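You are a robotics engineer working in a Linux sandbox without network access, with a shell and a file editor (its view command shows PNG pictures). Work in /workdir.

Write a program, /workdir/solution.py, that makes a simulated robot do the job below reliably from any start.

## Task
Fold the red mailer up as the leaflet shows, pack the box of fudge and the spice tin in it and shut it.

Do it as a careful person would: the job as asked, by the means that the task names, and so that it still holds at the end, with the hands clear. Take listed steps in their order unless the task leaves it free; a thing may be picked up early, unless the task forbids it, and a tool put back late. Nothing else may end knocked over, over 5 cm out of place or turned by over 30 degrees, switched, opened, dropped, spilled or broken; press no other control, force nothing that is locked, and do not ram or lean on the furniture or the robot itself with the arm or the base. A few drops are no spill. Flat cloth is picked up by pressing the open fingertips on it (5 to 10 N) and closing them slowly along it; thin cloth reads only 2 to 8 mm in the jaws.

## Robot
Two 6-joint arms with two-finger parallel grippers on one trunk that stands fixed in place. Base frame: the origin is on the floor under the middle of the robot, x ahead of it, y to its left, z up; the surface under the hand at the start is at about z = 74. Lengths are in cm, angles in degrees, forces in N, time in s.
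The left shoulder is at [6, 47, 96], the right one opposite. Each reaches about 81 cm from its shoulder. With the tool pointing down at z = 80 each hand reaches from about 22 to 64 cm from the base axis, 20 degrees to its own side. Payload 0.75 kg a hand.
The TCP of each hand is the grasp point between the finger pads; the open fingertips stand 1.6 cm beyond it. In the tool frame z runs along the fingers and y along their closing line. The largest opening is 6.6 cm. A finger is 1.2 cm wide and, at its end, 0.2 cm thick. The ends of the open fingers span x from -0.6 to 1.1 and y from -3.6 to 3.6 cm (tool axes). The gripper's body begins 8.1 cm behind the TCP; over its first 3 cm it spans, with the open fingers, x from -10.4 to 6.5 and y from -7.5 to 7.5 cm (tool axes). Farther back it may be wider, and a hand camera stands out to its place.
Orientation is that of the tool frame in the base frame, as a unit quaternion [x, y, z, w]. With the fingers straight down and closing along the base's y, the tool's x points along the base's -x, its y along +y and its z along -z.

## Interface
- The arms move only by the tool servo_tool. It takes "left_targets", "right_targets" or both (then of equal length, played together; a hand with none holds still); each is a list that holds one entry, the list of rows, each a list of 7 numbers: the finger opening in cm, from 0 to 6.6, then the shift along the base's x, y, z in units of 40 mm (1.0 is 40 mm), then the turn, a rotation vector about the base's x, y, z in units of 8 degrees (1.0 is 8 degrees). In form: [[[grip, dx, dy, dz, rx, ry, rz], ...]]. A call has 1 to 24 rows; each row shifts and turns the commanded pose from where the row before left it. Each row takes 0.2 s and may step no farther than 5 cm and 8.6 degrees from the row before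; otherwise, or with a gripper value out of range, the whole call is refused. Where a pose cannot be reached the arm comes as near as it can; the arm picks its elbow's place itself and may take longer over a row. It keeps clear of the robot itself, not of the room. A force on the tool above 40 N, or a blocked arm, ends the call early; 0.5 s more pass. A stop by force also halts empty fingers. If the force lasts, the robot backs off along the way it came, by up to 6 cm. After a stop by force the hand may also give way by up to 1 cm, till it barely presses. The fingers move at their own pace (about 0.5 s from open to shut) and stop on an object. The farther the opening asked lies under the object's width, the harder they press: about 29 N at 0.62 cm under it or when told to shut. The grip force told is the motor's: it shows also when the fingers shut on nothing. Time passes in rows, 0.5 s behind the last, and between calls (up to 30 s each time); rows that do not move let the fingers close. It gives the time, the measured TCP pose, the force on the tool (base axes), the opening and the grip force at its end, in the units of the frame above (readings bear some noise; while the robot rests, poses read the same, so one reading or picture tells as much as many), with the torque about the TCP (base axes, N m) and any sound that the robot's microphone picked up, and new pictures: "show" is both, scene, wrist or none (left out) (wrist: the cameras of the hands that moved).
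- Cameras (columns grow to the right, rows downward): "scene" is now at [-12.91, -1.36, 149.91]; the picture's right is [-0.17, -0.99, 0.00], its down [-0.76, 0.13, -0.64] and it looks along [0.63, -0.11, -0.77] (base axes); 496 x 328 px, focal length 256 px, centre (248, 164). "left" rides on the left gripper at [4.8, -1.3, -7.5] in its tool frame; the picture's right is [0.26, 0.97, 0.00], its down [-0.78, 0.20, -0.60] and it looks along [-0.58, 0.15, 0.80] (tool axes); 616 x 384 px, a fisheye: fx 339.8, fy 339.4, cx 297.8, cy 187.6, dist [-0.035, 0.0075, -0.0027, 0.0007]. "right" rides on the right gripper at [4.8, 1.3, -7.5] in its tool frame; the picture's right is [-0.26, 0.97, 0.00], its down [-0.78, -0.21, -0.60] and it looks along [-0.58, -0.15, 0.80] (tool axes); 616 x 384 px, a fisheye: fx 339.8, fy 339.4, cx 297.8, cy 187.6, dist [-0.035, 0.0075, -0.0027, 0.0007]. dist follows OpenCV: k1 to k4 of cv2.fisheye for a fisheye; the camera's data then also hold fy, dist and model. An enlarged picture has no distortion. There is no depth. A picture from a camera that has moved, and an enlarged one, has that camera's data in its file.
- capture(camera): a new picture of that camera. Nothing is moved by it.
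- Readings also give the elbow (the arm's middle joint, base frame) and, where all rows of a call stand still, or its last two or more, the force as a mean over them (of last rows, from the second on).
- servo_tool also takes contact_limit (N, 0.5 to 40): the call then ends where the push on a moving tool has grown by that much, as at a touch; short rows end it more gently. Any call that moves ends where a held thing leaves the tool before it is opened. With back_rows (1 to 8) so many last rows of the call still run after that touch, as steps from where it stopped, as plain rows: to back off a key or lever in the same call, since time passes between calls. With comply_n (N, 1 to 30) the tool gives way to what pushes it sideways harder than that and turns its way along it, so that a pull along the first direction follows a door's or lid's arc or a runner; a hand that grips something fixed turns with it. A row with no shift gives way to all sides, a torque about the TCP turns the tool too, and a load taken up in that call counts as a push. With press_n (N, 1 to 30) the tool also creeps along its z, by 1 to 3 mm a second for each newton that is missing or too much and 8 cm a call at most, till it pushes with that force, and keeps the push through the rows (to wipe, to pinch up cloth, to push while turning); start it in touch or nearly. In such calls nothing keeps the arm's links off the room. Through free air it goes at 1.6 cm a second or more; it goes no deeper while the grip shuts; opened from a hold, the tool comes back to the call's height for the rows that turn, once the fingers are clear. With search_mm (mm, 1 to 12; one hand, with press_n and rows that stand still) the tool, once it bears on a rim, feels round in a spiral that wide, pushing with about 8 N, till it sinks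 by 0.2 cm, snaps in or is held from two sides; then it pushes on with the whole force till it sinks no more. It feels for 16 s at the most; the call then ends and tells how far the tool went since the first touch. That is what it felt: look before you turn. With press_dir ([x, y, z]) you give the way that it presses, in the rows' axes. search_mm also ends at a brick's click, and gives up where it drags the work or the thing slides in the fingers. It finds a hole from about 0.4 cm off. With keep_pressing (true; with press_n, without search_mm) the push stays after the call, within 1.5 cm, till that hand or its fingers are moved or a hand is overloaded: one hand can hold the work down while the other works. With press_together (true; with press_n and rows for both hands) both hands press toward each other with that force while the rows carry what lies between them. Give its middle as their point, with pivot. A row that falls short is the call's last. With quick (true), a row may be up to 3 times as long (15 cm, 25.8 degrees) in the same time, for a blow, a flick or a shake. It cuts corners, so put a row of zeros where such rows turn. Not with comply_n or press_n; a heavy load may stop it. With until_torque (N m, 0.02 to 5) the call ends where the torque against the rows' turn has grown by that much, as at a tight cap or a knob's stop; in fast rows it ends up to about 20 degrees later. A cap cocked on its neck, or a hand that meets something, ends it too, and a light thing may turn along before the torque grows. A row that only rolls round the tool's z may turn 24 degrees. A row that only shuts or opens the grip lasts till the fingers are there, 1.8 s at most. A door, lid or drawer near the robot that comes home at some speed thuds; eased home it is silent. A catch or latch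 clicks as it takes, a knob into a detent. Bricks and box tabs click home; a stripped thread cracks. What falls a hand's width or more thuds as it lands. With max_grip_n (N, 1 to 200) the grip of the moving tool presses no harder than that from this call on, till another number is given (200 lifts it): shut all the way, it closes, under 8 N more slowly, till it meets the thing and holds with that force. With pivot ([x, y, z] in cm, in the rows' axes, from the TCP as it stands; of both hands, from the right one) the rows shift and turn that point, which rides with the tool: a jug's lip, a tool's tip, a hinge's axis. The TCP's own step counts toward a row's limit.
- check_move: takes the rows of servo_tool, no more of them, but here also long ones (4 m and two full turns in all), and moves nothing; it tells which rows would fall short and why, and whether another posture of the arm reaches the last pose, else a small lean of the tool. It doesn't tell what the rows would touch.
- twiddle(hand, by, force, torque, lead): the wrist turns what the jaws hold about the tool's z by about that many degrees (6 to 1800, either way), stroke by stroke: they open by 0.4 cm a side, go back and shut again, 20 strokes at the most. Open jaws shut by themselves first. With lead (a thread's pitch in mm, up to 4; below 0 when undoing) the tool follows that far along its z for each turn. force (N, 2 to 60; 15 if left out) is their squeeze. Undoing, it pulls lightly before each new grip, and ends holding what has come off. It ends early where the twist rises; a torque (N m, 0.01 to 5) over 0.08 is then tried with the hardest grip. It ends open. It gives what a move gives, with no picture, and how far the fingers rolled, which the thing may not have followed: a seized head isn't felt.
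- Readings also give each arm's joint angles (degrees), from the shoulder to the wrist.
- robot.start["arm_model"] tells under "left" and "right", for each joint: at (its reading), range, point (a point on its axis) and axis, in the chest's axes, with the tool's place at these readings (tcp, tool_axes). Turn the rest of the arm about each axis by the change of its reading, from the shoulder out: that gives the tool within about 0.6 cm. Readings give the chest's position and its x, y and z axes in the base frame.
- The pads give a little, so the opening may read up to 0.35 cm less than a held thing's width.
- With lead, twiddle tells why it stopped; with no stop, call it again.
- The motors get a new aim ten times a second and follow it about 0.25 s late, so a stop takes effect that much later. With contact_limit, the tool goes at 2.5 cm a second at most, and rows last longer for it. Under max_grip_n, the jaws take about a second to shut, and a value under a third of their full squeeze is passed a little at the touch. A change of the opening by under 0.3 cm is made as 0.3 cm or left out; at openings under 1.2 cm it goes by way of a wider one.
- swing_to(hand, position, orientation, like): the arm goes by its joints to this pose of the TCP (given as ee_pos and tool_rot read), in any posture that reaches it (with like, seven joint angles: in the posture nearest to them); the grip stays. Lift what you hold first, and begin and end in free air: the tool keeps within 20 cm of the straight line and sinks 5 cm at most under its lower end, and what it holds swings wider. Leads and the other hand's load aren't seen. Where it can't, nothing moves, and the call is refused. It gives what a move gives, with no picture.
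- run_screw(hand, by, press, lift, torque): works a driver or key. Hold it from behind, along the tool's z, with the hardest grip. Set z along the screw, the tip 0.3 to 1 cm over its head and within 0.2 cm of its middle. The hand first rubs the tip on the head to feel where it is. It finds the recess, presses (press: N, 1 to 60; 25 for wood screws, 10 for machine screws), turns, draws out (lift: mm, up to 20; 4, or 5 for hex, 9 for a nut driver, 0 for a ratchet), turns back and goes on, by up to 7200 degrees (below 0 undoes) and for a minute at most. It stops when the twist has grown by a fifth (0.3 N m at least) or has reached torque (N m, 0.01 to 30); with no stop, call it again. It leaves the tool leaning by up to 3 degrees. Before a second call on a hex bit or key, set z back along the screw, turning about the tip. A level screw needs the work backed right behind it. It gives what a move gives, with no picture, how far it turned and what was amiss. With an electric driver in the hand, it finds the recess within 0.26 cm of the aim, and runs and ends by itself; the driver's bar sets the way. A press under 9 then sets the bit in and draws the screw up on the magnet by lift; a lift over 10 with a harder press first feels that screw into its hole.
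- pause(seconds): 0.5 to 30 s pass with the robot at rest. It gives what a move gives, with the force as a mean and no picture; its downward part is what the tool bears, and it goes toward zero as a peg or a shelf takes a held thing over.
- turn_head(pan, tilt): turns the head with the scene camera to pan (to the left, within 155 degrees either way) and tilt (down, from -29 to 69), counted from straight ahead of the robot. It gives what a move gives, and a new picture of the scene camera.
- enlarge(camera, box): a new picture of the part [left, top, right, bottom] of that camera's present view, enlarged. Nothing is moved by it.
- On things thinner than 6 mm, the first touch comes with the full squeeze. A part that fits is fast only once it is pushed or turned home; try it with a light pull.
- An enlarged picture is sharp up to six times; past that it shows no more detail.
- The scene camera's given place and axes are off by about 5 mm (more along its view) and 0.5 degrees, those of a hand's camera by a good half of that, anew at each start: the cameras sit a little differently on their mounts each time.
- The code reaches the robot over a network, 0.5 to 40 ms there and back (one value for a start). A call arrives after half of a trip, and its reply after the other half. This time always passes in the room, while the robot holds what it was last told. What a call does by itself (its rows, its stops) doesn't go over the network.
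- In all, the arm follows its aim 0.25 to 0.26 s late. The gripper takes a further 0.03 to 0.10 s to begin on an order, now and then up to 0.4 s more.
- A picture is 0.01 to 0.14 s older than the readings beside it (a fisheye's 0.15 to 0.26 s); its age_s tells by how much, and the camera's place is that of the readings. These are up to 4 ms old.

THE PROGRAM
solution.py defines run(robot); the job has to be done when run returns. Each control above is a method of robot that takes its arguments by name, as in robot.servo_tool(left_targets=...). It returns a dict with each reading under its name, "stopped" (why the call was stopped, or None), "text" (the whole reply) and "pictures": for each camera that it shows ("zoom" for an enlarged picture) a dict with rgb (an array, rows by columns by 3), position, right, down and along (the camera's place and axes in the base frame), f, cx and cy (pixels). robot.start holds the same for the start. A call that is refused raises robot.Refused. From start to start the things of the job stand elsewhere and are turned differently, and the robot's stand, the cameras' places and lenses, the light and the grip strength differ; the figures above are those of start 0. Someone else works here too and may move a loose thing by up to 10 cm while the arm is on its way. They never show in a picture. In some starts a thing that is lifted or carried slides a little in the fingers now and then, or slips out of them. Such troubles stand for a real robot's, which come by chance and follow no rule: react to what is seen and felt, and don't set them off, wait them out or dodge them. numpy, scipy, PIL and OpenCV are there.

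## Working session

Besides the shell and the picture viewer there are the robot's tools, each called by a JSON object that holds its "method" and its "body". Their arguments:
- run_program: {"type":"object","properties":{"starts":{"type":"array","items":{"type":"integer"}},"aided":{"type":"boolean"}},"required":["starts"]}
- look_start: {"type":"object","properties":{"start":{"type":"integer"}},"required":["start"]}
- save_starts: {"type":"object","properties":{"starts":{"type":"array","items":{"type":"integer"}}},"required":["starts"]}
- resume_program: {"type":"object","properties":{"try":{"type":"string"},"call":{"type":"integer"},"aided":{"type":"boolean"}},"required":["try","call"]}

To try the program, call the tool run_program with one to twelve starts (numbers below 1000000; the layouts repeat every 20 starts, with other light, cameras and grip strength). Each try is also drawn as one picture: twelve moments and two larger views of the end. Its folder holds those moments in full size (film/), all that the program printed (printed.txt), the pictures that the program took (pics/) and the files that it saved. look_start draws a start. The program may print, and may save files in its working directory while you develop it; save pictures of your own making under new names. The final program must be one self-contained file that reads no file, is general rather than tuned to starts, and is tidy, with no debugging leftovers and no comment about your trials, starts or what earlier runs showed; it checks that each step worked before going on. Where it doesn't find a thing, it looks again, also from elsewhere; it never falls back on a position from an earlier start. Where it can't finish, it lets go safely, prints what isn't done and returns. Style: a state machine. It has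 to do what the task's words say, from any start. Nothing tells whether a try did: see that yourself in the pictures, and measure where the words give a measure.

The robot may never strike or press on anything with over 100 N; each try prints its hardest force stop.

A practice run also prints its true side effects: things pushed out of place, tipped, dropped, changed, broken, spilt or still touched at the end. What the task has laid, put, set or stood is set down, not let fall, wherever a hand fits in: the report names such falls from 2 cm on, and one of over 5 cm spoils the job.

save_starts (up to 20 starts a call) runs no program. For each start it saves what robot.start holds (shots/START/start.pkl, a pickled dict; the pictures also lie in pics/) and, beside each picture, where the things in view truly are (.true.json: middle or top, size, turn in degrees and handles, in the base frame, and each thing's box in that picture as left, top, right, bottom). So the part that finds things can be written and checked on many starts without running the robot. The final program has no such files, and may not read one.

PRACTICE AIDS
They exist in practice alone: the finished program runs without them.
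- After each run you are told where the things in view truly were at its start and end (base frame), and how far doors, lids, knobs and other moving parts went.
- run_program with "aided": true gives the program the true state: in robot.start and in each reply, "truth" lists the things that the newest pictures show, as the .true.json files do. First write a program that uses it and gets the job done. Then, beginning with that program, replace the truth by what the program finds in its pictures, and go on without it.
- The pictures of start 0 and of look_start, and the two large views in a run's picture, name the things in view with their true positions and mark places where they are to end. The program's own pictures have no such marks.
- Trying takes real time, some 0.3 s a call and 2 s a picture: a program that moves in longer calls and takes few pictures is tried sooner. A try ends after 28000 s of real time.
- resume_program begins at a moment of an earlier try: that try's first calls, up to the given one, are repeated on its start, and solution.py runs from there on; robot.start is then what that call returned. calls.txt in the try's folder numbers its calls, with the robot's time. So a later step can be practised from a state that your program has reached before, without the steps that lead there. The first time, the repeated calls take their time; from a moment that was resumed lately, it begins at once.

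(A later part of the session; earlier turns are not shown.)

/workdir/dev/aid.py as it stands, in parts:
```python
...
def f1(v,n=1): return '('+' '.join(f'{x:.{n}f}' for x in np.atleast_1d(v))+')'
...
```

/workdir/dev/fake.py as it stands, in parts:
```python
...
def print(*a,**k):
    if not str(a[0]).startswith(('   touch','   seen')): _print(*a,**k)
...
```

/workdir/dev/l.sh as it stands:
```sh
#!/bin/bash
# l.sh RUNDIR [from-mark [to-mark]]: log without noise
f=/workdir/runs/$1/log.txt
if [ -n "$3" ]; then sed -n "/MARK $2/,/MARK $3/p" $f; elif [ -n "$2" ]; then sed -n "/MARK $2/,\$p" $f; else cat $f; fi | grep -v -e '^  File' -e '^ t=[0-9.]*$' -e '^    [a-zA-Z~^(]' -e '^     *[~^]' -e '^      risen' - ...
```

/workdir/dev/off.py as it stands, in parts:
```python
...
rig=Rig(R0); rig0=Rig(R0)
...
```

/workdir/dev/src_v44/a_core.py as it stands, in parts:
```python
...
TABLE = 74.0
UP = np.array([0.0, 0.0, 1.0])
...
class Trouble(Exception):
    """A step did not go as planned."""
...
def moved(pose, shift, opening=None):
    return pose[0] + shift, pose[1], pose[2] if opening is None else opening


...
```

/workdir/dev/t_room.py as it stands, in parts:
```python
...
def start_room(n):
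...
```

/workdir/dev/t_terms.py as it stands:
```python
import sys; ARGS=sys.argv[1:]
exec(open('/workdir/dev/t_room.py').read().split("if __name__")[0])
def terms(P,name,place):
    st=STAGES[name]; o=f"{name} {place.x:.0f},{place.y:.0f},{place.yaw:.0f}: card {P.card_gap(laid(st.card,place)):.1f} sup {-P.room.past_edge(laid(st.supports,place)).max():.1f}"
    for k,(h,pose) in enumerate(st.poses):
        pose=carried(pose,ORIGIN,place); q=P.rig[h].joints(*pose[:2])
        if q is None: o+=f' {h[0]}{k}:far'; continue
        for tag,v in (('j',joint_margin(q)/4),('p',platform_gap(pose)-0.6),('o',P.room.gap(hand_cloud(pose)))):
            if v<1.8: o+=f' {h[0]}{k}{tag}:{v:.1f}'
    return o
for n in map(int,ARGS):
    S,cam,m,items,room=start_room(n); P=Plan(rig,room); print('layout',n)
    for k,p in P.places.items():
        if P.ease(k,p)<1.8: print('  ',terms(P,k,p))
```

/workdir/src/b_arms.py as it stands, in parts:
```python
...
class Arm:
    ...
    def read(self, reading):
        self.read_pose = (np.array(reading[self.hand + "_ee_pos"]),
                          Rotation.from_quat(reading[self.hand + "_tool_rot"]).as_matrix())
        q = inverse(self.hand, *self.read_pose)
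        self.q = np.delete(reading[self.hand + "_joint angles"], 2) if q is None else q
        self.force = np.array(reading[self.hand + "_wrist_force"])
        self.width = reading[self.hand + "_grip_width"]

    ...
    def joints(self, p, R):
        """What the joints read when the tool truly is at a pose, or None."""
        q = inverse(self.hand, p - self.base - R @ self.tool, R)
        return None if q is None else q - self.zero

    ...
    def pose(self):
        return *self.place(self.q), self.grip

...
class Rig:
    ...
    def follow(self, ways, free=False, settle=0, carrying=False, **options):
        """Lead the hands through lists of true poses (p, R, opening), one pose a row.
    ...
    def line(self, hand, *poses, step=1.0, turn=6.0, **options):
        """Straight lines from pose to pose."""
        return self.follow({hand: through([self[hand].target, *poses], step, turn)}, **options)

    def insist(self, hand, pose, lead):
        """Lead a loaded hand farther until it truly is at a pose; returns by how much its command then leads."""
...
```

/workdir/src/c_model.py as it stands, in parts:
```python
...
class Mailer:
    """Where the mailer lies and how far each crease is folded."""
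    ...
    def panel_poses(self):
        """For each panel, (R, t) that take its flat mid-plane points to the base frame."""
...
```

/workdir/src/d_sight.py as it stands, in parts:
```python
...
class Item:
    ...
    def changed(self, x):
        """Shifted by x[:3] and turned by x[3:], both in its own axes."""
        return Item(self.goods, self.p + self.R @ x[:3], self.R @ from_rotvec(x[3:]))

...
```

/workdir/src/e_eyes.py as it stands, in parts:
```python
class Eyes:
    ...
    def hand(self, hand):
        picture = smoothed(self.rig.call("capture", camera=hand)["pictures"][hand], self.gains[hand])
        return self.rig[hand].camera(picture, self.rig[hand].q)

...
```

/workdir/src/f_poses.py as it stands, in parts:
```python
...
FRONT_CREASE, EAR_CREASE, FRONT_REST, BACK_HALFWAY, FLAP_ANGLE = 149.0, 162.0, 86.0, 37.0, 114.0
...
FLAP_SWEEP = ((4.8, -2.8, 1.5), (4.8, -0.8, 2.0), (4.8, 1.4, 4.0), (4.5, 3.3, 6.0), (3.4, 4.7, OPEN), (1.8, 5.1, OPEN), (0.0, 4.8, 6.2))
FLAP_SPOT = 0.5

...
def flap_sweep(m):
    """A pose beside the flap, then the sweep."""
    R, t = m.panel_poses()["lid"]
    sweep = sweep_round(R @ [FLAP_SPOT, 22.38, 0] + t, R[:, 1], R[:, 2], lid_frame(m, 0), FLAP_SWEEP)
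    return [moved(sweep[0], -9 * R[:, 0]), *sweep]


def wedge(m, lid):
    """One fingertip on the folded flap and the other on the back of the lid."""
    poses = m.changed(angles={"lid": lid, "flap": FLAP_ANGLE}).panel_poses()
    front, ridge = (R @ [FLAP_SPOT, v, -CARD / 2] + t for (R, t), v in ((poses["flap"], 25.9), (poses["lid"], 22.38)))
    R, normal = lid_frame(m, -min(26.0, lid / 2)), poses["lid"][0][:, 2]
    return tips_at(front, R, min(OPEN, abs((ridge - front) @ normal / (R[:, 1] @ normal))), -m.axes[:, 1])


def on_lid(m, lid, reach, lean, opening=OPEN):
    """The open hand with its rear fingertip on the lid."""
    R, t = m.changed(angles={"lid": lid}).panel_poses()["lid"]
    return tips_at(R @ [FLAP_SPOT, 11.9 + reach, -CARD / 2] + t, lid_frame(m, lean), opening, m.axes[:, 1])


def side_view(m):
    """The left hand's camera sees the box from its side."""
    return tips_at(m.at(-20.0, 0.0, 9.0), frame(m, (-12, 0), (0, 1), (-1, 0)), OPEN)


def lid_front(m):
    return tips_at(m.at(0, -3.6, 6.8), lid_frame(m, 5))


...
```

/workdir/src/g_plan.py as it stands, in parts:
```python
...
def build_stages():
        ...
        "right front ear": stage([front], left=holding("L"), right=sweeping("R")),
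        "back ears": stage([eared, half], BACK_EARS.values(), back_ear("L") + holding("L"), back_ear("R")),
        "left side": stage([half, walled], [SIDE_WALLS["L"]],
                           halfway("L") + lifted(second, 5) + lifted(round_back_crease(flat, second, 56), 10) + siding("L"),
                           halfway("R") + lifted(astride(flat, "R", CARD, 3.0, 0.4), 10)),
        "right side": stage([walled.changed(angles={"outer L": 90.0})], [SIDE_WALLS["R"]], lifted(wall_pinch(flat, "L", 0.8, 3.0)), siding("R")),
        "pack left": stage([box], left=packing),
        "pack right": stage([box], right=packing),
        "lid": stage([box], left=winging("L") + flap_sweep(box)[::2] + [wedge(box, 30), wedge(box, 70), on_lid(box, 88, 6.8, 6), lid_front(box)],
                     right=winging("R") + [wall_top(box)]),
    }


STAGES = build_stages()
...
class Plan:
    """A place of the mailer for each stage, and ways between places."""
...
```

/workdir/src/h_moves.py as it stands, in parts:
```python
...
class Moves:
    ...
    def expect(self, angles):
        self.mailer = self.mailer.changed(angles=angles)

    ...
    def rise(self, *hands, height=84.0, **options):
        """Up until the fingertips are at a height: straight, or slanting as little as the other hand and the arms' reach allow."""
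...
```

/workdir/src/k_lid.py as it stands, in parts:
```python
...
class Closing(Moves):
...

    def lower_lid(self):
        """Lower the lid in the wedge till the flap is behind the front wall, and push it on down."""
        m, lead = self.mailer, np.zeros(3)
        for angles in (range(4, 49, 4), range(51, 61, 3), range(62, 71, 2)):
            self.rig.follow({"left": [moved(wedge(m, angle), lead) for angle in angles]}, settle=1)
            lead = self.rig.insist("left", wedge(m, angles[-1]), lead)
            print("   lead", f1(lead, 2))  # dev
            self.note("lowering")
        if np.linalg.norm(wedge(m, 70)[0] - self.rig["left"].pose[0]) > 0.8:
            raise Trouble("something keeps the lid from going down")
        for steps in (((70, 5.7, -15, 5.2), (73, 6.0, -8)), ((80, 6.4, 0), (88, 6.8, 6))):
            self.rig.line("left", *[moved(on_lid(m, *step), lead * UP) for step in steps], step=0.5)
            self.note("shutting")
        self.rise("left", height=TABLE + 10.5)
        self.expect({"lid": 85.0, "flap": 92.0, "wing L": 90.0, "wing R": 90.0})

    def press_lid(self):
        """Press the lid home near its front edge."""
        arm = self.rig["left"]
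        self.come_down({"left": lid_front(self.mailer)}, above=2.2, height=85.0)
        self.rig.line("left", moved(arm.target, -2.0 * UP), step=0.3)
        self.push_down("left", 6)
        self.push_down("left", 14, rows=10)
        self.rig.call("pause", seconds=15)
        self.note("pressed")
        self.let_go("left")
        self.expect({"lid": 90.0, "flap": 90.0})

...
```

```bash
cd /workdir && cat dev/off.py; cat > /tmp/t1.py <<'EOF'
import sys; sys.argv=['x']
exec(open('/workdir/dev/t_terms.py').read())
S,cam,m,items,room=start_room(13); P=Plan(rig,room)
for pl in [(35,2,-85),(35.5,0,-100),(35,4,-85),(36,4,-85),(34,4,-90),(34,2,-95),(33,4,-85)]:
    print(terms(P,'lid',Mailer(*pl)))
box=Mailer(0,0,0,STAGES['lid'].angles)
for pl in [(35,2,-85),(35.5,0,-100)]:
    b=Mailer(*pl,box.angles)
    for k,p in enumerate(flap_sweep(b)): print(k,np.round(p[0],1),np.round(rig['left'].joints(*p[:2]),0))
    for a in (0,30,50,60,70): p=wedge(b,a); print('wedge',a,np.round(p[0],1),round(p[2],1),np.round(rig['left'].joints(*p[:2]),0))
    p=side_view(b); print('side',np.round(p[0],1),np.round(rig['left'].joints(*p[:2]),0))
EOF
python3 /tmp/t1.py
```

```text
# offline helper: the sources on a nominal robot
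import glob,pickle,itertools,sys,json
exec(''.join(open(f).read() for f in sorted(glob.glob('/workdir/src/[a-y]_*.py'))))
np.set_printoptions(precision=2,suppress=True,linewidth=200)
def f1(v,n=1): return '('+' '.join(f'{x:.{n}f}' for x in np.atleast_1d(v))+')'
class R0: start=pickle.load(open('/workdir/shots/0/start.pkl','rb'))
rig=Rig(R0); rig0=Rig(R0)
import PIL.Image
def load_pic(path):
    d=json.load(open(path+'.json')); d['rgb']=np.array(PIL.Image.open(path+'.png').convert('RGB')); return d
def hand_cam(path,hand,gains=1.0):
    "camera with the arm's calibration applied; the tool pose is got back from the picture's camera pose"
    pic=smoothed(load_pic(path),gains); ref=in_axes(smoothed(R0.start['pictures'][hand]),*rig0[hand].read_pose)
    A=lambda c: np.column_stack([c[k] for k in ('right','down','along')])
    R=A(pic)@A(ref).T; p=pic['position']-R@ref['position']; q=inverse(hand,p,R); rig[hand].q=q
    return rig[hand].camera(pic,q)
def show_fit(c,item,doubt,out='/tmp/m.png',zoom=1.6):
    global find_edges
    fe=find_edges; last={}
    def spy(cam,*a):
        r=fe(cam,*a); last['r']=r; last['c']=cam; print(len(r[0]),'of',len(a[0]),end='; '); return r
    find_edges=spy; f=fit_item(c,item,doubt); find_edges=fe
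    im=cv2.resize(np.clip(last['c']['image'],0,255).astype(np.uint8)[...,::-1].copy(),None,fx=zoom,fy=zoom)
    for it,col in ((item,(255,0,0)),(f,(0,255,255))):
        if it:
            for x in project(c,it.p+it.silhouette(c['position'])[0]@it.R.T): cv2.circle(im,tuple(((x+.5)*zoom).astype(int).tolist()),1,col,-1)
    for x in last['r'][1]: cv2.circle(im,tuple(((x+.5)*zoom).astype(int).tolist()),2,(0,0,255),-1)
    cv2.imwrite(out,im); print(f and (f.p,f.yaw)); return f
lid 35,2,-85: card 11.7 sup 10.0 l12j:-1.4 r22j:1.8
lid 36,0,-100: card 11.6 sup 10.0
lid 35,4,-85: card 11.7 sup 10.0 l12j:-1.0
lid 36,4,-85: card 12.7 sup 11.0 l12j:-1.6
lid 34,4,-90: card 11.5 sup 9.5 l12j:-2.2
lid 34,2,-95: card 10.7 sup 9.0 l12j:-1.3
lid 33,4,-85: card 9.7 sup 8.0 l12j:0.1
0 [43.1 12.  97.4] [ 38.  22.  77.  14.  68. 129.]
1 [43.9  3.  97.4] [ 45.  38.  51.  12.  77. 139.]
2 [42.2  2.9 97.4] [ 47.  35.  57.  11.  74. 140.]
3 [41.   2.8 97.4] [ 48.  33.  60.  11.  73. 141.]
4 [40.1  2.7 97.1] [ 49.  32.  63.  11.  71. 141.]
5 [39.   2.6 96. ] [ 50.  31.  67.  11.  68. 142.]
6 [38.6  2.5 94.4] [ 50.  31.  70.  11.  65. 142.]
7 [38.7  2.6 92.6] [ 50.  31.  72.  12.  62. 141.]
wedge 0 [38.8  2.6 91.3] 3.4 [ 50.  32.  73.  12.  60. 140.]
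wedge 30 [34.3  2.2 88.8] 3.5 [ 60.  26.  91.  -8.  41. 157.]
wedge 50 [32.4  2.  86.1] 3.8 [ 66.  26.  98. -30.  33. 179.]
wedge 60 [32.   2.  84.6] 4.1 [  67.   28.   99.  -35.   31. -176.]
wedge 70 [32.1  2.  83. ] 4.7 [  66.   30.  100.  -37.   29. -173.]
side [33.2 22.  84.6] [ 38.  11. 121.  14.  41. -57.]
0 [45.9  7.5 97.4] [ 39.  37.  53.  16.  81. 118.]AttributeError: 'NoneType' object has no attribute 'rint'

The above exception was the direct cause of the following exception:

Traceback (most recent call last):
  File "/tmp/t1.py", line 9, in <module>
    for k,p in enumerate(flap_sweep(b)): print(k,np.round(p[0],1),np.round(rig['left'].joints(*p[:2]),0))
                                                                  ~~~~~~~~^^^^^^^^^^^^^^^^^^^^^^^^^^^^^^
TypeError: loop of ufunc does not support argument 0 of type NoneType which has no callable rint method
```

```bash
cd /workdir && W=260 dev/l.sh 045_start32 shut_lid | head -40; grep -h MARK runs/045_start32/log.txt
```

```text
#### MARK shut_lid t 929.6 call 546 wall 2102 cpu 16 (35.6 2.2 -80.8)
carried t=945.6 | l (34.32 10.36 3.95) F(-0 1 -2) g0.84 | r (30.99 -21.53 19.89) F(1 1 -0) g6.28 || dge=(35.2, 5.6, 75.3, -180, 0) || tin=(35.5, -1.3, 75.3, 146, 0) || M=(35, 1.7, 74.2, -89, 0) | inner L 100.0
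   look  35.09 1.77 -89.6 moved 0.09 -0.23 0.4 n=[250]  ERR 0.09 0.07 -0.6  || dge=(35.2, 5.6, 75.2, -180, 0) || tin=(35.5, -1.3, 75.2, 146, 0) || M=(35, 1.7, 74.1, -89, 0)
lid held t=970.3 | l (40.69 7.69 12.93) F(-2 2 3) g0.19 | r (30.99 -21.55 20.09) F(2 0 -1) g6.28 || dge=(35.3, 5.6, 75.2, 180, 0) || tin=(35.5, -1.3, 75.2, 145, 0) || M=(35, 1.7, 74.2, -89, 0) | inner L 99.2
   look  35.14 1.78 -90.0 moved 0.04 0.01 -0.4 n=[222]  ERR 0.14 0.08 -1.0 lid -1/-0.6, back 89/89.4
wing pinched t=986.5 | l (40.77 7.55 12.93) F(-1 1 3) g0.19 | r (40.44 -3.13 12.75) F(2 1 -1) g0.63 || dge=(35.3, 5.5, 75.3, 180, 0) || tin=(35.5, -1.4, 75.3, 145, 0) || M=(35.1, 1.6, 74.2, -90, 0) | back 89.7 | lid -1.0 | wing R 172.0
lid left t=989.6 | l (40.76 17.53 12.71) F(3 -1 -2) g3.99 || dge=(35.4, 5.6, 75.3, 178, 0) || tin=(35.4, -1.3, 75.3, 144, 0) || M=(35.1, 1.7, 74.2, -91, 0) | lid -1.8
   look  35.22 1.83 -91.6 moved 0.08 0.05 -1.6 n=[244]  ERR 0.12 0.13 -0.6 lid -4/-1.8, back 91/89.7
wing pinched t=998.4 | l (40.90 6.44 12.86) F(5 -2 -0) g1.24 | r (40.51 -3.17 12.85) F(1 0 0) g0.61 || dge=(35.8, 5.7, 75.3, 176, 0) || tin=(35.6, -1.2, 75.4, 141, 0) || M=(35.3, 1.7, 74.2, -93, 0) | wing L 164.4
lid left t=1001.7 | l (40.60 16.43 12.70) F(2 -1 -3) g5.04 || dge=(35.8, 5.7, 75.3, 176, 1) || tin=(35.6, -1.2, 75.4, 141, 1) || M=(35.3, 1.8, 74.2, -93, 1) | wing L 88.3
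   look  35.47 2.00 -93.4 moved 0.26 0.17 -1.7 n=[218]  ERR 0.17 0.20 -0.4 lid -6/-2, back 92/89.8
flap t=1019.2 | l (39.91 1.01 16.35) F(-2 4 5) g3.63 | r (40.42 -3.20 12.93) F(1 -2 -4) g0.61 || dge=(35.7, 5.6, 75.3, 177, 1) || tin=(35.5, -1.3, 75.4, 142, 1) || M=(35.3, 1.6, 74.3, -92, 1) | flap 109.7 | lid -0.9
lid left t=1022.7 | r (39.68 -12.77 12.85) F(4 1 -3) g4.98 || dge=(35.8, 5.6, 75.3, 177, 0) || tin=(35.6, -1.3, 75.3, 142, 0) || M=(35.4, 1.6, 74.2, -92, 0) | flap 107.0 | lid -0.3 | wing R 103.5
   look  35.56 1.82 -92.2 moved 0.09 -0.18 1.1 n=[215]  ERR 0.16 0.22 -0.2 lid -7/-0.3, back 93/89.9
wall top held t=1032.9 | l (39.88 1.00 16.18) F(-1 2 3) g3.63 | r (33.58 -6.43 6.86) F(-5 -8 16) g0.63 || dge=(35.9, 5.7, 75.2, 177, 0) || tin=(35.6, -1.2, 75.2, 141, 0) || M=(35.5, 1.7, 74.1, -92, 0) | back ear R 91.1 | flap 108.4 | front ear R 91.1 | inner R
lowering t=1035.4 | l (34.78 1.13 13.17) F(1 -3 3) g3.72 | back 90.9 | inner R 95.1 | lid 33.6 | top R 84.4
lowering t=1037.1 | l (33.99 0.93 11.11) F(0 1 9) g4.58 | r (33.62 -6.45 6.79) F(-5 -10 16) g0.46 || M=(35.5, 1.8, 74.1, -92, 0) | flap 109.8 | inner R 92.6 | lid 44.9 | top R 87.0
lowering t=1038.8 | l (34.01 0.81 8.83) F(-2 3 11) g5.92 || dge=(35.9, 5.8, 75.2, 177, 0) || tin=(35.7, -1.2, 75.2, 141, 0) | inner R 91.9 | lid 56.5 | top R 87.9
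shutting t=1040.4 | l (33.22 1.21 8.86) F(2 1 6) g6.59 | r (33.58 -6.26 6.80) F(-4 -4 17) g0.48 || dge=(35.3, 6, 75.2, 180, 0) || tin=(35.4, -0.9, 75.2, 144, 0) || M=(35.2, 2.1, 74.1, -90, 0) | back ear R 90.2 | flap 98.4 | front ear R 90.3 | inner R 91.1 | li
shutting t=1041.9 | l (32.40 1.22 8.29) F(5 5 13) g6.59 || dge=(35.3, 6.1, 75.2, 180, 0) || M=(35.1, 2.1, 74.1, -90, 0) | flap 64.9 | lid 75.8
   look  35.33 2.29 -89.6 moved -0.23 0.47 2.7 n=[167]  ERR 0.13 0.19 0.4 lid 79/58.2 || M=(35.2, 2.1, 74.1, -90, 0) | front ear R 89.5 | inner R 90.0 | lid 58.2 | outer R 89.6 | wing R 103.3
#### MARK press_home t 1056.1 call 601 wall 2410 cpu 18 (35.3 2.3 -89.6)
pressed t=1081.7 | l (31.85 2.05 7.15) F(-3 2 14) g0.00 | r (31.00 -21.93 19.97) F(1 0 -1) g0.63 || dge=(36.8, 6.3, 75.2, -179, 0) || tin=(37, -0.7, 75.2, 144, 0) || M=(36.8, 2.3, 74.1, -89, 0) | flap 39.8 | front 91.2 | lid 86.9 | wing L 89.0
   mismatch (0.14)
   look  37.21 2.80 -90.0 moved 1.88 0.51 -0.4 n=[163]  ERR 0.21 0.20 0.0 lid 94/? || dge=(37, 6.5, 75.2, -180, 0) || tin=(37.1, -0.5, 75.2, 143, 0) || M=(37, 2.6, 74.1, -90, 0) | back ear R 89.5 | flap 53.8 | wing L 88.3
The mailer is folded, packed and shut.
END t 1088.0 calls 615 wall 2510
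#### MARK clear_table t 23.8 call 15 wall 48 cpu 3 (41.6 19.9 -155.8)
#### MARK front_wall t 95.8 call 56 wall 167 cpu 4 (41.6 19.8 -155.8)
#### MARK front_ears t 274.4 call 161 wall 579 cpu 6 (37.4 7.0 -76.1)
#### MARK back_ears t 319.6 call 189 wall 687 cpu 7 (35.7 5.7 -88.9)
#### MARK left_side t 470.3 call 299 wall 1021 cpu 8 (36.2 4.4 -88.2)
#### MARK right_side t 659.3 call 404 wall 1538 cpu 11 (35.4 3.8 -81.0)
#### MARK pack_goods t 800.9 call 482 wall 1888 cpu 12 (35.5 4.4 -81.5)
#### MARK shut_lid t 929.6 call 546 wall 2102 cpu 16 (35.6 2.2 -80.8)
#### MARK press_home t 1056.1 call 601 wall 2410 cpu 18 (35.3 2.3 -89.6)
```

```bash
cd /workdir && ls runs/045_start32 runs/045_start32/film; ls runs/044_start58 runs/043_start58; for r in 040 041 042 043 044; do echo == $r; tail -n 14 runs/${r}_start58/log.txt | cut -c1-200; done
```

```text
runs/045_start32:
calls.txt
film
film.png
hang.txt
log.txt
pics
printed.txt
solution.py

runs/045_start32/film:
00_0s.png
01_28s.png
02_75s.png
03_116s.png
04_166s.png
05_277s.png
06_382s.png
07_592s.png
08_694s.png
09_815s.png
10_1006s.png
11_1088s.png
runs/043_start58:
calls.txt
film
film.png
hang.txt
log.txt
pics
printed.txt
solution.py

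runs/044_start58:
calls.txt
film
film.png
hang.txt
log.txt
pics
printed.txt
solution.py
== 040
         ~~~~^^^^^^^
  File "solution.py", line 1766, in run
    STEPS[k][1](J); J.done=k+1; mark(J,STEPS[k][0])
    ~~~~~~~~~~~^^^
  File "solution.py", line 1754, in <lambda>
    STEPS+=[('tabs',tabs),('fudge',lambda J:pack(J,FUDGE)),('tin',lambda J:pack(J,TIN)),('wings',wings),('flap',flap),('shut',shut)]
                                            ~~~~^^^^^^^^^
  File "solution.py", line 1744, in pack
    held=J.pick(hand,item,pitch); J.pack(hand,held); J.withdraw(hand); J.look(slack=1.2,loose={'lid':5,'back':3}); J.note('in')
                                  ~~~~~~^^^^^^^^^^^
  File "solution.py", line 1553, in pack
    rig, arm, goods, U = self.rig, self.rig[hand], held.goods, self.mailer.axes[:, 0]
                                                   ^^^^^^^^^^
AttributeError: 'NoneType' object has no attribute 'goods'
== 041
    self.travel({"left": sweep[0]})
    ~~~~~~~~~~~^^^^^^^^^^^^^^^^^^^^
  File "solution.py", line 1070, in travel
    self.rig.follow({hand: self.route(hand, goals[hand])}, free=True)
                           ~~~~~~~~~~^^^^^^^^^^^^^^^^^^^
  File "solution.py", line 1054, in route
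    way = [pose for a, b in zip(poses, poses[1:]) for pose in arm.joint_way(b, a)]
                                                              ~~~~~~~~~~~~~^^^^^^
  File "solution.py", line 320, in joint_way
    a, b = self.goal if start is None else self.solve(*start[:2]), self.solve(*pose[:2])
                                                                   ~~~~~~~~~~^^^^^^^^^^^
  File "solution.py", line 307, in solve
    raise Trouble(f"the {self.hand} hand cannot reach {np.round(p, 1)}")
<run_path>.Trouble: the left hand cannot reach [ 42.5   4.8 100.6]
== 042
    J.lower_lid(); J.rig.call('pause',seconds=5); J.note('later'); J.withdraw(*HANDS); J.rig.call('pause',seconds=20); J.note('end')
    ~~~~~~~~~~~^^
  File "solution.py", line 1674, in lower_lid
    self.rig.follow({"left": [self.wedge(a) for a in angles]})
    ~~~~~~~~~~~~~~~^^^^^^^^^^^^^^^^^^^^^^^^^^^^^^^^^^^^^^^^^^^
  File "solution.py", line 379, in follow
    self.check(ways)
    ~~~~~~~~~~^^^^^^
  File "solution.py", line 366, in check
    self[hand].solve(*pose[:2])
    ~~~~~~~~~~~~~~~~^^^^^^^^^^^
  File "solution.py", line 307, in solve
    raise Trouble(f"the {self.hand} hand cannot reach {np.round(p, 1)}")
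<run_path>.Trouble: the left hand cannot reach [30.8  4.  88.5]
== 043
lid left t=785.7 | l (36.84 1.22 15.98) e(0.20 -0.12 0.18) F(-1 0 3) g3.71 | r (36.78 -12.75 12.95) e(0.00 0.00 0.00) F(2 2 -3) g4.99 || dge=(33.5, 5.9, 75.2, 178.0, 0) || tin=(32.9, -1.0, 75.2, -2.0,
   look () -> 32.94 1.95 -93.1 moved 0.28 -0.11 -0.2 n=[207] {'lid': 4.2, 'back': 87.5} true [33.1, 1.9, 74.1] -93.0
wall top held t=795.5 | l (36.79 1.27 15.78) e(0.15 -0.08 -0.01) F(-1 1 4) g3.71 | r (31.13 -6.21 7.32) e(0.00 0.00 0.00) F(-5 -8 17) g0.51 || dge=(33.7, 6.0, 75.2, 177.0, 0) || tin=(33.0, -0.9, 75.2,
#### MARK flap t 796.5 call 616
lowering t=798.5 | l (33.16 1.38 13.93) e(0.30 -0.06 0.40) F(3 -3 3) g3.78 | back 91.2 | flap 113.4 | lid 23.9
lowering t=800.8 | l (31.15 1.27 10.68) e(-0.00 -0.26 0.21) F(-1 1 7) g4.51 || M=(33.3, 2.1, 74.1, -93.0, 0) | flap 108.8 | lid 48.7
lowering t=803.0 | l (31.17 1.17 8.34) e(-0.02 -0.35 0.19) F(-1 -0 8) g5.49 || tin=(33.1, -0.9, 75.2, -3.0, 0) || M=(33.3, 2.1, 74.1, -94.0, 0) | lid 64.4
shutting t=804.6 | l (30.30 1.51 8.21) e(0.78 -0.11 0.23) F(2 2 4) g6.59 || dge=(33.7, 6.1, 75.2, 177.0, 0) || tin=(33.0, -0.9, 75.2, -2.0, 0) || M=(33.2, 2.1, 74.1, -93.0, 0) | flap 104.2 | lid 69.2
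shutting t=806.1 | l (29.36 1.53 8.27) e(1.21 -0.14 1.04) F(2 7 12) g6.59 | flap 99.6 | lid 78.2
pressed t=808.7 || dge=(33.7, 6.0, 75.2, 177.0, 0)
shut t=830.1 | l (28.46 1.70 8.43) e(0.00 0.00 0.00) F(0 -0 -0) g6.59 || dge=(33.7, 5.5, 75.2, 177.0, 0) | flap 98.8 | lid 79.4 | wing L 107.6
later t=835.6 | l (28.24 1.53 8.61) e(-0.22 -0.17 0.18) F(0 -1 -1) g6.59 || tin=(33.1, -0.9, 75.2, -2.0, 0) | wing L 101.7
end t=866.8 | l (30.79 31.89 19.85) e(-0.06 0.14 0.12) F(2 -1 0) g6.59 | r (31.25 -21.74 20.26) e(0.11 -0.06 0.43) F(0 1 0) g0.51 | front ear R 89.9 | outer R 89.7
#### MARK shut t 867.8 call 639
== 044
#### MARK flap t 788.6 call 603
lowering t=790.5 | l (33.30 1.19 13.92) e(0.25 -0.03 0.52) F(3 -1 3) g3.78 || M=(33.4, 2.0, 74.1, -92.0, 0) | back 90.9 | flap 112.7 | lid 24.7
lowering t=792.8 | l (31.28 1.07 10.55) e(-0.24 -0.20 0.04) F(-2 1 3) g4.45 || tin=(33.4, -0.9, 75.2, 2.0, 0) | flap 108.6 | lid 50.6
lowering t=794.6 | l (31.52 0.93 8.64) e(-0.00 -0.32 0.48) F(-2 -1 7) g5.41 | flap 111.6 | lid 61.0
shutting t=796.2 | l (30.52 1.23 8.31) e(0.66 -0.07 0.33) F(2 2 2) g6.59 || dge=(33.7, 6.2, 75.2, 177.0, 0) | flap 104.6 | lid 68.1
shutting t=797.7 | l (28.89 1.30 7.59) e(0.46 -0.03 0.36) F(-0 3 3) g6.59 | flap 93.2 | lid 86.3 | wing L 89.0
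tucked t=798.9 | l (28.88 1.34 10.11) e(0.00 0.00 0.00) F(-1 -1 -1) g6.59
   look () -> 33.39 1.95 -91.2 moved 0.14 0.22 0.2 n=[183] {'lid': 83.7} true [33.4, 2.0, 74.1] -92.0
on lid t=814.8 | l (29.90 2.01 7.03) e(0.07 -0.09 0.23) F(0 -0 3) g0.00 | r (30.85 -21.87 19.76) e(-0.02 -0.05 0.07) F(1 1 -0) g0.56 | flap 91.0 | front ear R 89.9 | lid 88.6
pressed t=834.6 | l (29.91 2.02 6.54) e(-0.01 0.00 0.00) F(1 2 12) g0.00 | r (30.85 -21.95 19.93) e(-0.03 -0.14 0.24) F(1 2 0) g0.56 | flap 88.1 | lid 91.5
shut t=835.7 | l (29.57 2.28 9.08) e(0.00 0.00 0.00) F(-0 -1 -2) g0.00
   look () -> 33.34 1.93 -91.4 moved -0.05 -0.02 -0.2 n=[201] {'lid': 108.0} true [33.4, 2.0, 74.1] -92.0
end t=859.9 | l (30.82 32.05 19.91) e(-0.19 0.31 0.01) F(1 -1 -0) g0.00 | r (31.17 -21.33 19.38) e(0.09 0.18 0.03) F(0 -0 0) g0.56 | back ear R 89.9 | outer R 89.7
#### MARK shut t 860.9 call 636
```

```bash
cd /workdir && python3 - <<'EOF'
import re
def sub(f,a,b):
    s=open(f).read(); assert s.count(a)==1,(f,a,s.count(a)); open(f,'w').write(s.replace(a,b))
sub('src/f_poses.py','''def wedge(m, lid):
    """One fingertip on the folded flap and the other on the back of the lid."""
    poses = m.changed(angles={"lid": lid, "flap": FLAP_ANGLE}).panel_poses()''','''def wedge(m, lid, flap=FLAP_ANGLE):
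    """One fingertip on the folded flap and the other on the back of the lid."""
    poses = m.changed(angles={"lid": lid, "flap": flap}).panel_poses()''')
sub('src/f_poses.py','-min(26.0, lid / 2)','-min(16.0, lid / 3)')
sub('src/f_poses.py','FLAP_SPOT = 0.5','FLAP_SPOT, TUCKED = 0.5, 67')
sub('src/g_plan.py','flap_sweep(box)[::2] + [wedge(box, 30), wedge(box, 70), on_lid(box, 88, 6.8, 6), lid_front(box)]','flap_sweep(box) + [wedge(box, 48), wedge(box, TUCKED), on_lid(box, 88, 6.8, 6), lid_front(box), side_view(box)]')
s=open('src/k_lid.py').read()
a=s.index('    def lower_lid'); b=s.index('    def press_lid')
s=s[:a]+'''    def tuck_flap(self):
        """Lower the lid in the wedge till the flap is behind the front wall; returns by how much the command leads the hand."""
        m, lead = self.mailer, np.zeros(3)
        self.rig.follow({"left": [wedge(m, angle) for angle in range(4, 41, 4)]})
        for flap in FLAP_ANGLE + np.array([0, 4, 8]):
            for angles in (range(42, 49, 3), range(51, 59, 2), range(59, TUCKED + 1, 2)):
                self.rig.follow({"left": [moved(wedge(m, angle, flap), lead) for angle in angles]}, settle=1)
                lead = self.rig.insist("left", wedge(m, angles[-1], flap), lead)
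                print("   lead", f1(lead, 2))  # dev
                self.note("lowering")
            if np.linalg.norm(wedge(m, TUCKED, flap)[0] - self.rig["left"].pose[0]) < 0.5:
                return lead
            self.rig.follow({"left": [wedge(m, angle, flap) for angle in range(TUCKED - 3, 39, -3)]})
            lead = np.zeros(3)
        raise Trouble("something keeps the lid from going down")

    def lower_lid(self):
        """Tuck the flap in, let it go, and push the lid on down with the rear fingertip."""
        m, lead = self.mailer, self.tuck_flap()
        for steps in (((TUCKED, 5.5, -12, 5.6), (TUCKED + 3, 6.0, -6)), ((80, 6.4, 0), (88, 6.8, 6))):
            self.rig.line("left", *[moved(on_lid(m, *step), lead * UP) for step in steps], step=0.5)
            self.note("shutting")
        self.rise("left", height=TABLE + 10.5)
        self.expect({"lid": 85.0, "flap": 92.0, "wing L": 90.0, "wing R": 90.0})

'''+s[b:]
open('src/k_lid.py','w').write(s)
EOF
timeout 300 python3 dev/fake.py "[13]" v 2>&1 | tail -18 | cut -c1-230
```

```text
   lid left t 687 gap 9 plat 9 room 9 joint 24 {'l:lid': -0.1, 'l:wing L': -0.1} (36.0 0.0 -90.0)
   wing pinched t 695 gap 9 plat 9 room 9 joint 24 {'l:wing L': -0.4, 'l:lid': -0.4} (36.0 0.0 -90.0)
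   lid left t 698 gap 9 plat 9 room 9 joint 23 {'l:lid': -0.4, 'l:wing L': -0.4} (36.0 0.0 -90.0)
   flap t 715 gap 4.1 plat 9 room 9 joint 13 {'l:flap': -0.3, 'l:lid': -0.0} (36.0 0.0 -90.0)
   lid left t 719 gap 4.1 plat 9 room 9 joint 23 {'r:lid': -0.4, 'r:wing R': -0.4, 'r:flap': 0.2} (36.0 0.0 -90.0)
   wall top held t 728 gap 4.3 plat 6.2 room 9 joint 10 {'r:outer R': 0.4, 'r:top R': 0.4} (36.0 0.0 -90.0)
   lead (0.00 0.00 0.00)
   lowering t 732 gap 2.6 plat 6.2 room 9 joint 10 {'l:lid': -0.7, 'l:flap': -0.8} (36.0 0.0 -90.0)
   lead (0.00 0.00 0.00)
   lowering t 734 gap 2.0 plat 6.2 room 9 joint 10 {'l:flap': -0.9} (36.0 0.0 -90.0)
   lead (0.00 0.00 0.00)
   lowering t 736 gap 2.0 plat 6.2 room 9 joint 10 {'l:flap': -1.1} (36.0 0.0 -90.0)
   shutting t 737 gap 2.0 plat 6.2 room 9 joint 10 {'l:flap': -1.0} (36.0 0.0 -90.0)
   shutting t 739 gap 2.0 plat 6.2 room 9 joint 10 {'l:flap': -1.1} (36.0 0.0 -90.0)
   pressed t 775 gap 2.0 plat 6.2 room 9 joint 10 {'l:flap': -1.2, 'r:lid': 0.3, 'r:outer R': 0.4, 'r:top R': 0.4, 'r:wing R': 0.3, 'l:lid': -0.2} (36.0 0.0 -90.0)
   lid seen 90 92 t 783 gap 9 plat 8.6 room 9 joint 29 {'l:lid': -0.2} (36.0 0.0 -90.0)
The mailer is folded, packed and shut.
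   t 791 calls 343 pics 49 slides 1 cpu 21
```

```bash
cd /workdir && cat > dev/fk.sh <<'EOF'
#!/bin/bash
# fk.sh A B: fake runs in two processes
cd /workdir
OMP_NUM_THREADS=1 timeout 560 python3 dev/fake.py "$1" > /tmp/fa.txt 2>&1 &
OMP_NUM_THREADS=1 timeout 560 python3 dev/fake.py "$2" > /tmp/fb.txt 2>&1
wait; cat /tmp/fa.txt /tmp/fb.txt | cut -c1-200
EOF
chmod +x dev/fk.sh; dev/fk.sh "range(0,10)" "range(10,20)"
```

```text
== layout 0 (36.5 13.0 -60.0)
   shift box of fudge right 13.0 (46.4 -17.6 75.0) to (48.0 -21.0 75.0) (61.8) for right
   lead (0.00 0.00 0.00)
   lead (0.00 0.00 0.00)
   lead (0.00 0.00 0.00)
The mailer is folded, packed and shut.
   t 799 calls 343 pics 49 slides 1 cpu 16
== layout 1 (23.5 22.0 -88.0)
   shift spice tin left 13.0 (46.8 4.1 75.0) to (46.0 43.0 75.0) (24.3) for left
   shift box of fudge right 13.0 (49.4 -10.2 75.0) to (40.0 -1.0 75.0) (83.5) for left
   shift box of fudge left 13.0 (40.0 -1.0 75.0) to (36.0 45.0 75.0) (56.2) for left
Trouble at 'fold the front wall up': found no way to slide the blank.
   at front_wall > bring > slide > slide_ways
   t 110 calls 55 pics 1 slides 0 cpu 6
== layout 2 (42.0 14.0 -65.0)
   shift box of fudge right 13.0 (36.7 -13.6 75.0) to (32.0 -5.0 75.0) (88.2) for left
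   shift box of fudge left 13.0 (32.0 -5.0 75.0) to (44.0 39.0 75.0) (-41.9) for left
Trouble at 'pack the fudge and the tin': the spice tin is out of reach.
   at pack_goods > shift > draw_near
   t 585 calls 266 pics 39 slides 1 cpu 11
== layout 3 (40.0 19.5 -68.0)
   shift box of fudge left 13.0 (36.0 -2.6 75.0) to (42.0 45.0 75.0) (-33.2) for left
Trouble at 'set the goods aside': the spice tin is out of reach.
   at clear_table > shift > draw_near
   t 45 calls 20 pics 0 slides 0 cpu 4
== layout 4 (23.0 5.5 -100.0)
   shift spice tin right 13.0 (35.0 -18.5 75.0) to (52.0 -21.0 75.0) (59.5) for right
   shift box of fudge right 20.0 (46.7 -13.1 75.0) to (40.0 -1.0 75.0) (83.5) for left
   shift box of fudge left 13.0 (40.0 -1.0 75.0) to (40.0 37.0 75.0) (-46.4) for left
   lead (0.00 0.00 0.00)
   lead (0.00 0.00 0.00)
   lead (0.00 0.00 0.00)
The mailer is folded, packed and shut.
   t 874 calls 383 pics 51 slides 2 cpu 20
== layout 5 (29.0 9.0 -55.0)
   shift spice tin right 20.0 (54.0 -5.1 75.0) to (54.0 -15.0 75.0) (63.7) for right
   shift box of fudge right 13.0 (42.2 -18.6 75.0) to (36.0 -3.0 75.0) (85.7) for left
   shift box of fudge left 13.0 (36.0 -3.0 75.0) to (46.0 37.0 75.0) (16.0) for left
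   lead (0.00 0.00 0.00)
   lead (0.00 0.00 0.00)
   lead (0.00 0.00 0.00)
The mailer is folded, packed and shut.
   t 882 calls 380 pics 49 slides 1 cpu 18
== layout 6 (24.0 14.0 -87.0)
   shift box of fudge left 13.0 (40.4 -4.8 75.0) to (40.0 37.0 75.0) (13.6) for left
   shift spice tin right 13.0 (52.3 -6.3 75.0) to (54.0 -13.0 75.0) (65.3) for right
   lead (0.00 0.00 0.00)
   lead (0.00 0.00 0.00)
   lead (0.00 0.00 0.00)
The mailer is folded, packed and shut.
   t 879 calls 374 pics 51 slides 2 cpu 19
== layout 7 (36.0 18.0 -80.0)
   shift spice tin right 13.0 (40.7 -13.2 75.0) to (52.0 -17.0 75.0) (63.1) for right
   drawn t 48 gap 9 plat 9 room 6.2 joint 0  (36.0 18.0 -80.0)
   drawn (60.3 -8.1 75.0) (45.5 -5.7 75.0)
   shift box of fudge right 13.0 (45.5 -5.7 75.0) to (40.0 -1.0 75.0) (83.5) for left
   on table t 70 gap 9 plat 9 room 9 joint 1  (36.0 18.0 -80.0)
   shift box of fudge left 13.0 (40.0 -1.0 75.0) to (46.0 41.0 75.0) (21.5) for left
   lead (0.00 0.00 0.00)
   lead (0.00 0.00 0.00)
   lead (0.00 0.00 0.00)
The mailer is folded, packed and shut.
   t 886 calls 385 pics 49 slides 1 cpu 16
== layout 8 (28.0 -1.5 -118.0)
   shift spice tin right 13.0 (42.5 -28.7 75.0) to (40.0 -33.0 75.0) (-7.6) for right
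Trouble at 'set the goods aside': found no free way for the right hand.
   at clear_table > shift > transfer > pick > come_down > travel > route
   t 9 calls 3 pics 0 slides 0 cpu 4
== layout 9 (36.0 18.5 -123.0)
   shift box of fudge right 13.0 (41.1 -9.7 75.0) to (36.0 -3.0 75.0) (85.7) for left
   shift box of fudge left 13.0 (36.0 -3.0 75.0) to (62.0 31.0 75.0) (-45.9) for left
   shift spice tin right 13.0 (53.4 -7.6 75.0) to (40.0 -1.0 75.0) (83.5) for left
   shift spice tin left 13.0 (40.0 -1.0 75.0) to (54.0 41.0 75.0) (22.9) for left
   lead (0.00 0.00 0.00)
   lead (0.00 0.00 0.00)
   lead (0.00 0.00 0.00)
The mailer is folded, packed and shut.
   t 867 calls 385 pics 48 slides 1 cpu 18
== layout 10 (32.5 23.0 -88.0)
   shift box of fudge right 13.0 (44.4 -1.9 75.0) to (40.0 -1.0 75.0) (83.5) for left
   shift box of fudge left 13.0 (40.0 -1.0 75.0) to (44.0 45.0 75.0) (-63.0) for left
   shift spice tin right 20.0 (53.8 -3.9 75.0) to (40.0 -1.0 75.0) (83.5) for left
   shift spice tin left 13.0 (40.0 -1.0 75.0) to (34.0 53.0 75.0) (72.1) for left
   lead (0.00 0.00 0.00)
   lead (0.00 0.00 0.00)
   lead (0.00 0.00 0.00)
The mailer is folded, packed and shut.
   t 908 calls 394 pics 49 slides 1 cpu 21
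== layout 11 (42.0 8.5 -170.0)
   shift spice tin right 13.0 (49.4 -21.6 75.0) to (52.0 -41.0 75.0) (37.4) for right
   shift box of fudge right 13.0 (45.7 -31.1 75.0) to (60.0 -47.0 75.0) (30.0) for right
Trouble at 'pack the fudge and the tin': found no free way for the right hand.
   at pack_goods > pack > route
   t 653 calls 286 pics 39 slides 2 cpu 15
== layout 12 (40.5 21.0 -155.0)
   shift box of fudge left 13.0 (25.4 -4.3 75.0) to (58.0 43.0 75.0) (-34.4) for left
   lead (0.00 0.00 0.00)
   lead (0.00 0.00 0.00)
   lead (0.00 0.00 0.00)
The mailer is folded, packed and shut.
   t 835 calls 357 pics 51 slides 2 cpu 19
== layout 13 (31.5 8.5 -51.0)
   shift spice tin right 27.0 (59.1 -10.1 75.0) to (56.0 -17.0 75.0) (61.0) for right
   lead (0.00 0.00 0.00)
   lead (0.00 0.00 0.00)
   lead (0.00 0.00 0.00)
The mailer is folded, packed and shut.
   t 791 calls 343 pics 49 slides 1 cpu 16
== layout 14 (24.0 4.5 -88.0)
   shift box of fudge right 13.0 (39.0 -13.5 75.0) to (36.0 -3.0 75.0) (85.7) for left
   shift box of fudge left 13.0 (36.0 -3.0 75.0) to (36.0 37.0 75.0) (11.6) for left
Trouble at 'fold the front wall up': found no way to slide the blank.
   at front_wall > bring > slide > slide_ways
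   t 78 calls 37 pics 1 slides 0 cpu 7
== layout 15 (27.5 22.5 -89.0)
   shift box of fudge left 20.0 (33.9 -5.0 75.0) to (54.0 39.0 75.0) (-39.5) for left
   shift spice tin left 20.0 (52.4 3.9 75.0) to (42.0 43.0 75.0) (23.7) for left
   lead (0.00 0.00 0.00)
   lead (0.00 0.00 0.00)
   lead (0.00 0.00 0.00)
The mailer is folded, packed and shut.
   t 847 calls 362 pics 49 slides 1 cpu 19
== layout 16 (30.0 20.0 -70.0)
   shift box of fudge right 20.0 (51.1 -2.8 75.0) to (40.0 -1.0 75.0) (83.5) for left
   shift box of fudge left 13.0 (40.0 -1.0 75.0) to (36.0 43.0 75.0) (22.4) for left
   shift spice tin right 13.0 (48.5 -12.3 75.0) to (40.0 -1.0 75.0) (83.5) for left
   shift spice tin left 13.0 (40.0 -1.0 75.0) to (50.0 43.0 75.0) (24.8) for left
   lead (0.00 0.00 0.00)
   lead (0.00 0.00 0.00)
   lead (0.00 0.00 0.00)
The mailer is folded, packed and shut.
   t 897 calls 389 pics 48 slides 1 cpu 17
== layout 17 (37.5 24.5 -82.0)
   shift box of fudge right 13.0 (34.9 -10.7 75.0) to (32.0 -5.0 75.0) (88.2) for left
   shift box of fudge left 13.0 (32.0 -5.0 75.0) to (48.0 47.0 75.0) (-60.0) for left
   shift spice tin right 13.0 (47.6 -8.2 75.0) to (40.0 -1.0 75.0) (83.5) for left
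   shift spice tin left 13.0 (40.0 -1.0 75.0) to (36.0 53.0 75.0) (41.3) for left
   lead (0.00 0.00 0.00)
   lead (0.00 0.00 0.00)
   lead (0.00 0.00 0.00)
The mailer is folded, packed and shut.
   t 859 calls 376 pics 47 slides 1 cpu 17
== layout 18 (33.5 13.0 -103.0)
   shift box of fudge right 13.0 (38.4 -12.9 75.0) to (32.0 -5.0 75.0) (88.2) for left
   shift box of fudge left 13.0 (32.0 -5.0 75.0) to (62.0 29.0 75.0) (-47.8) for left
   shift spice tin right 13.0 (53.7 -12.4 75.0) to (54.0 -15.0 75.0) (63.7) for right
   lead (0.00 0.00 0.00)
   lead (0.00 0.00 0.00)
   lead (0.00 0.00 0.00)
The mailer is folded, packed and shut.
   t 865 calls 379 pics 49 slides 1 cpu 17
== layout 19 (29.0 22.0 -80.0)
   shift box of fudge right 13.0 (31.6 -6.5 75.0) to (32.0 -3.0 75.0) (89.4) for left
   shift box of fudge left 13.0 (32.0 -3.0 75.0) to (40.0 45.0 75.0) (26.6) for left
   shift spice tin left 27.0 (50.5 -0.5 75.0) to (58.0 39.0 75.0) (21.3) for left
   lead (0.00 0.00 0.00)
   lead (0.00 0.00 0.00)
   lead (0.00 0.00 0.00)
The mailer is folded, packed and shut.
   t 841 calls 367 pics 48 slides 1 cpu 18
```

```bash
cd /workdir && python3 dev/t_room.py >/dev/null; python3 -c "
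import cv2; im=cv2.imread('/tmp/top.png'); print(im.shape)"
```

```text
(1200, 1500, 3)
```

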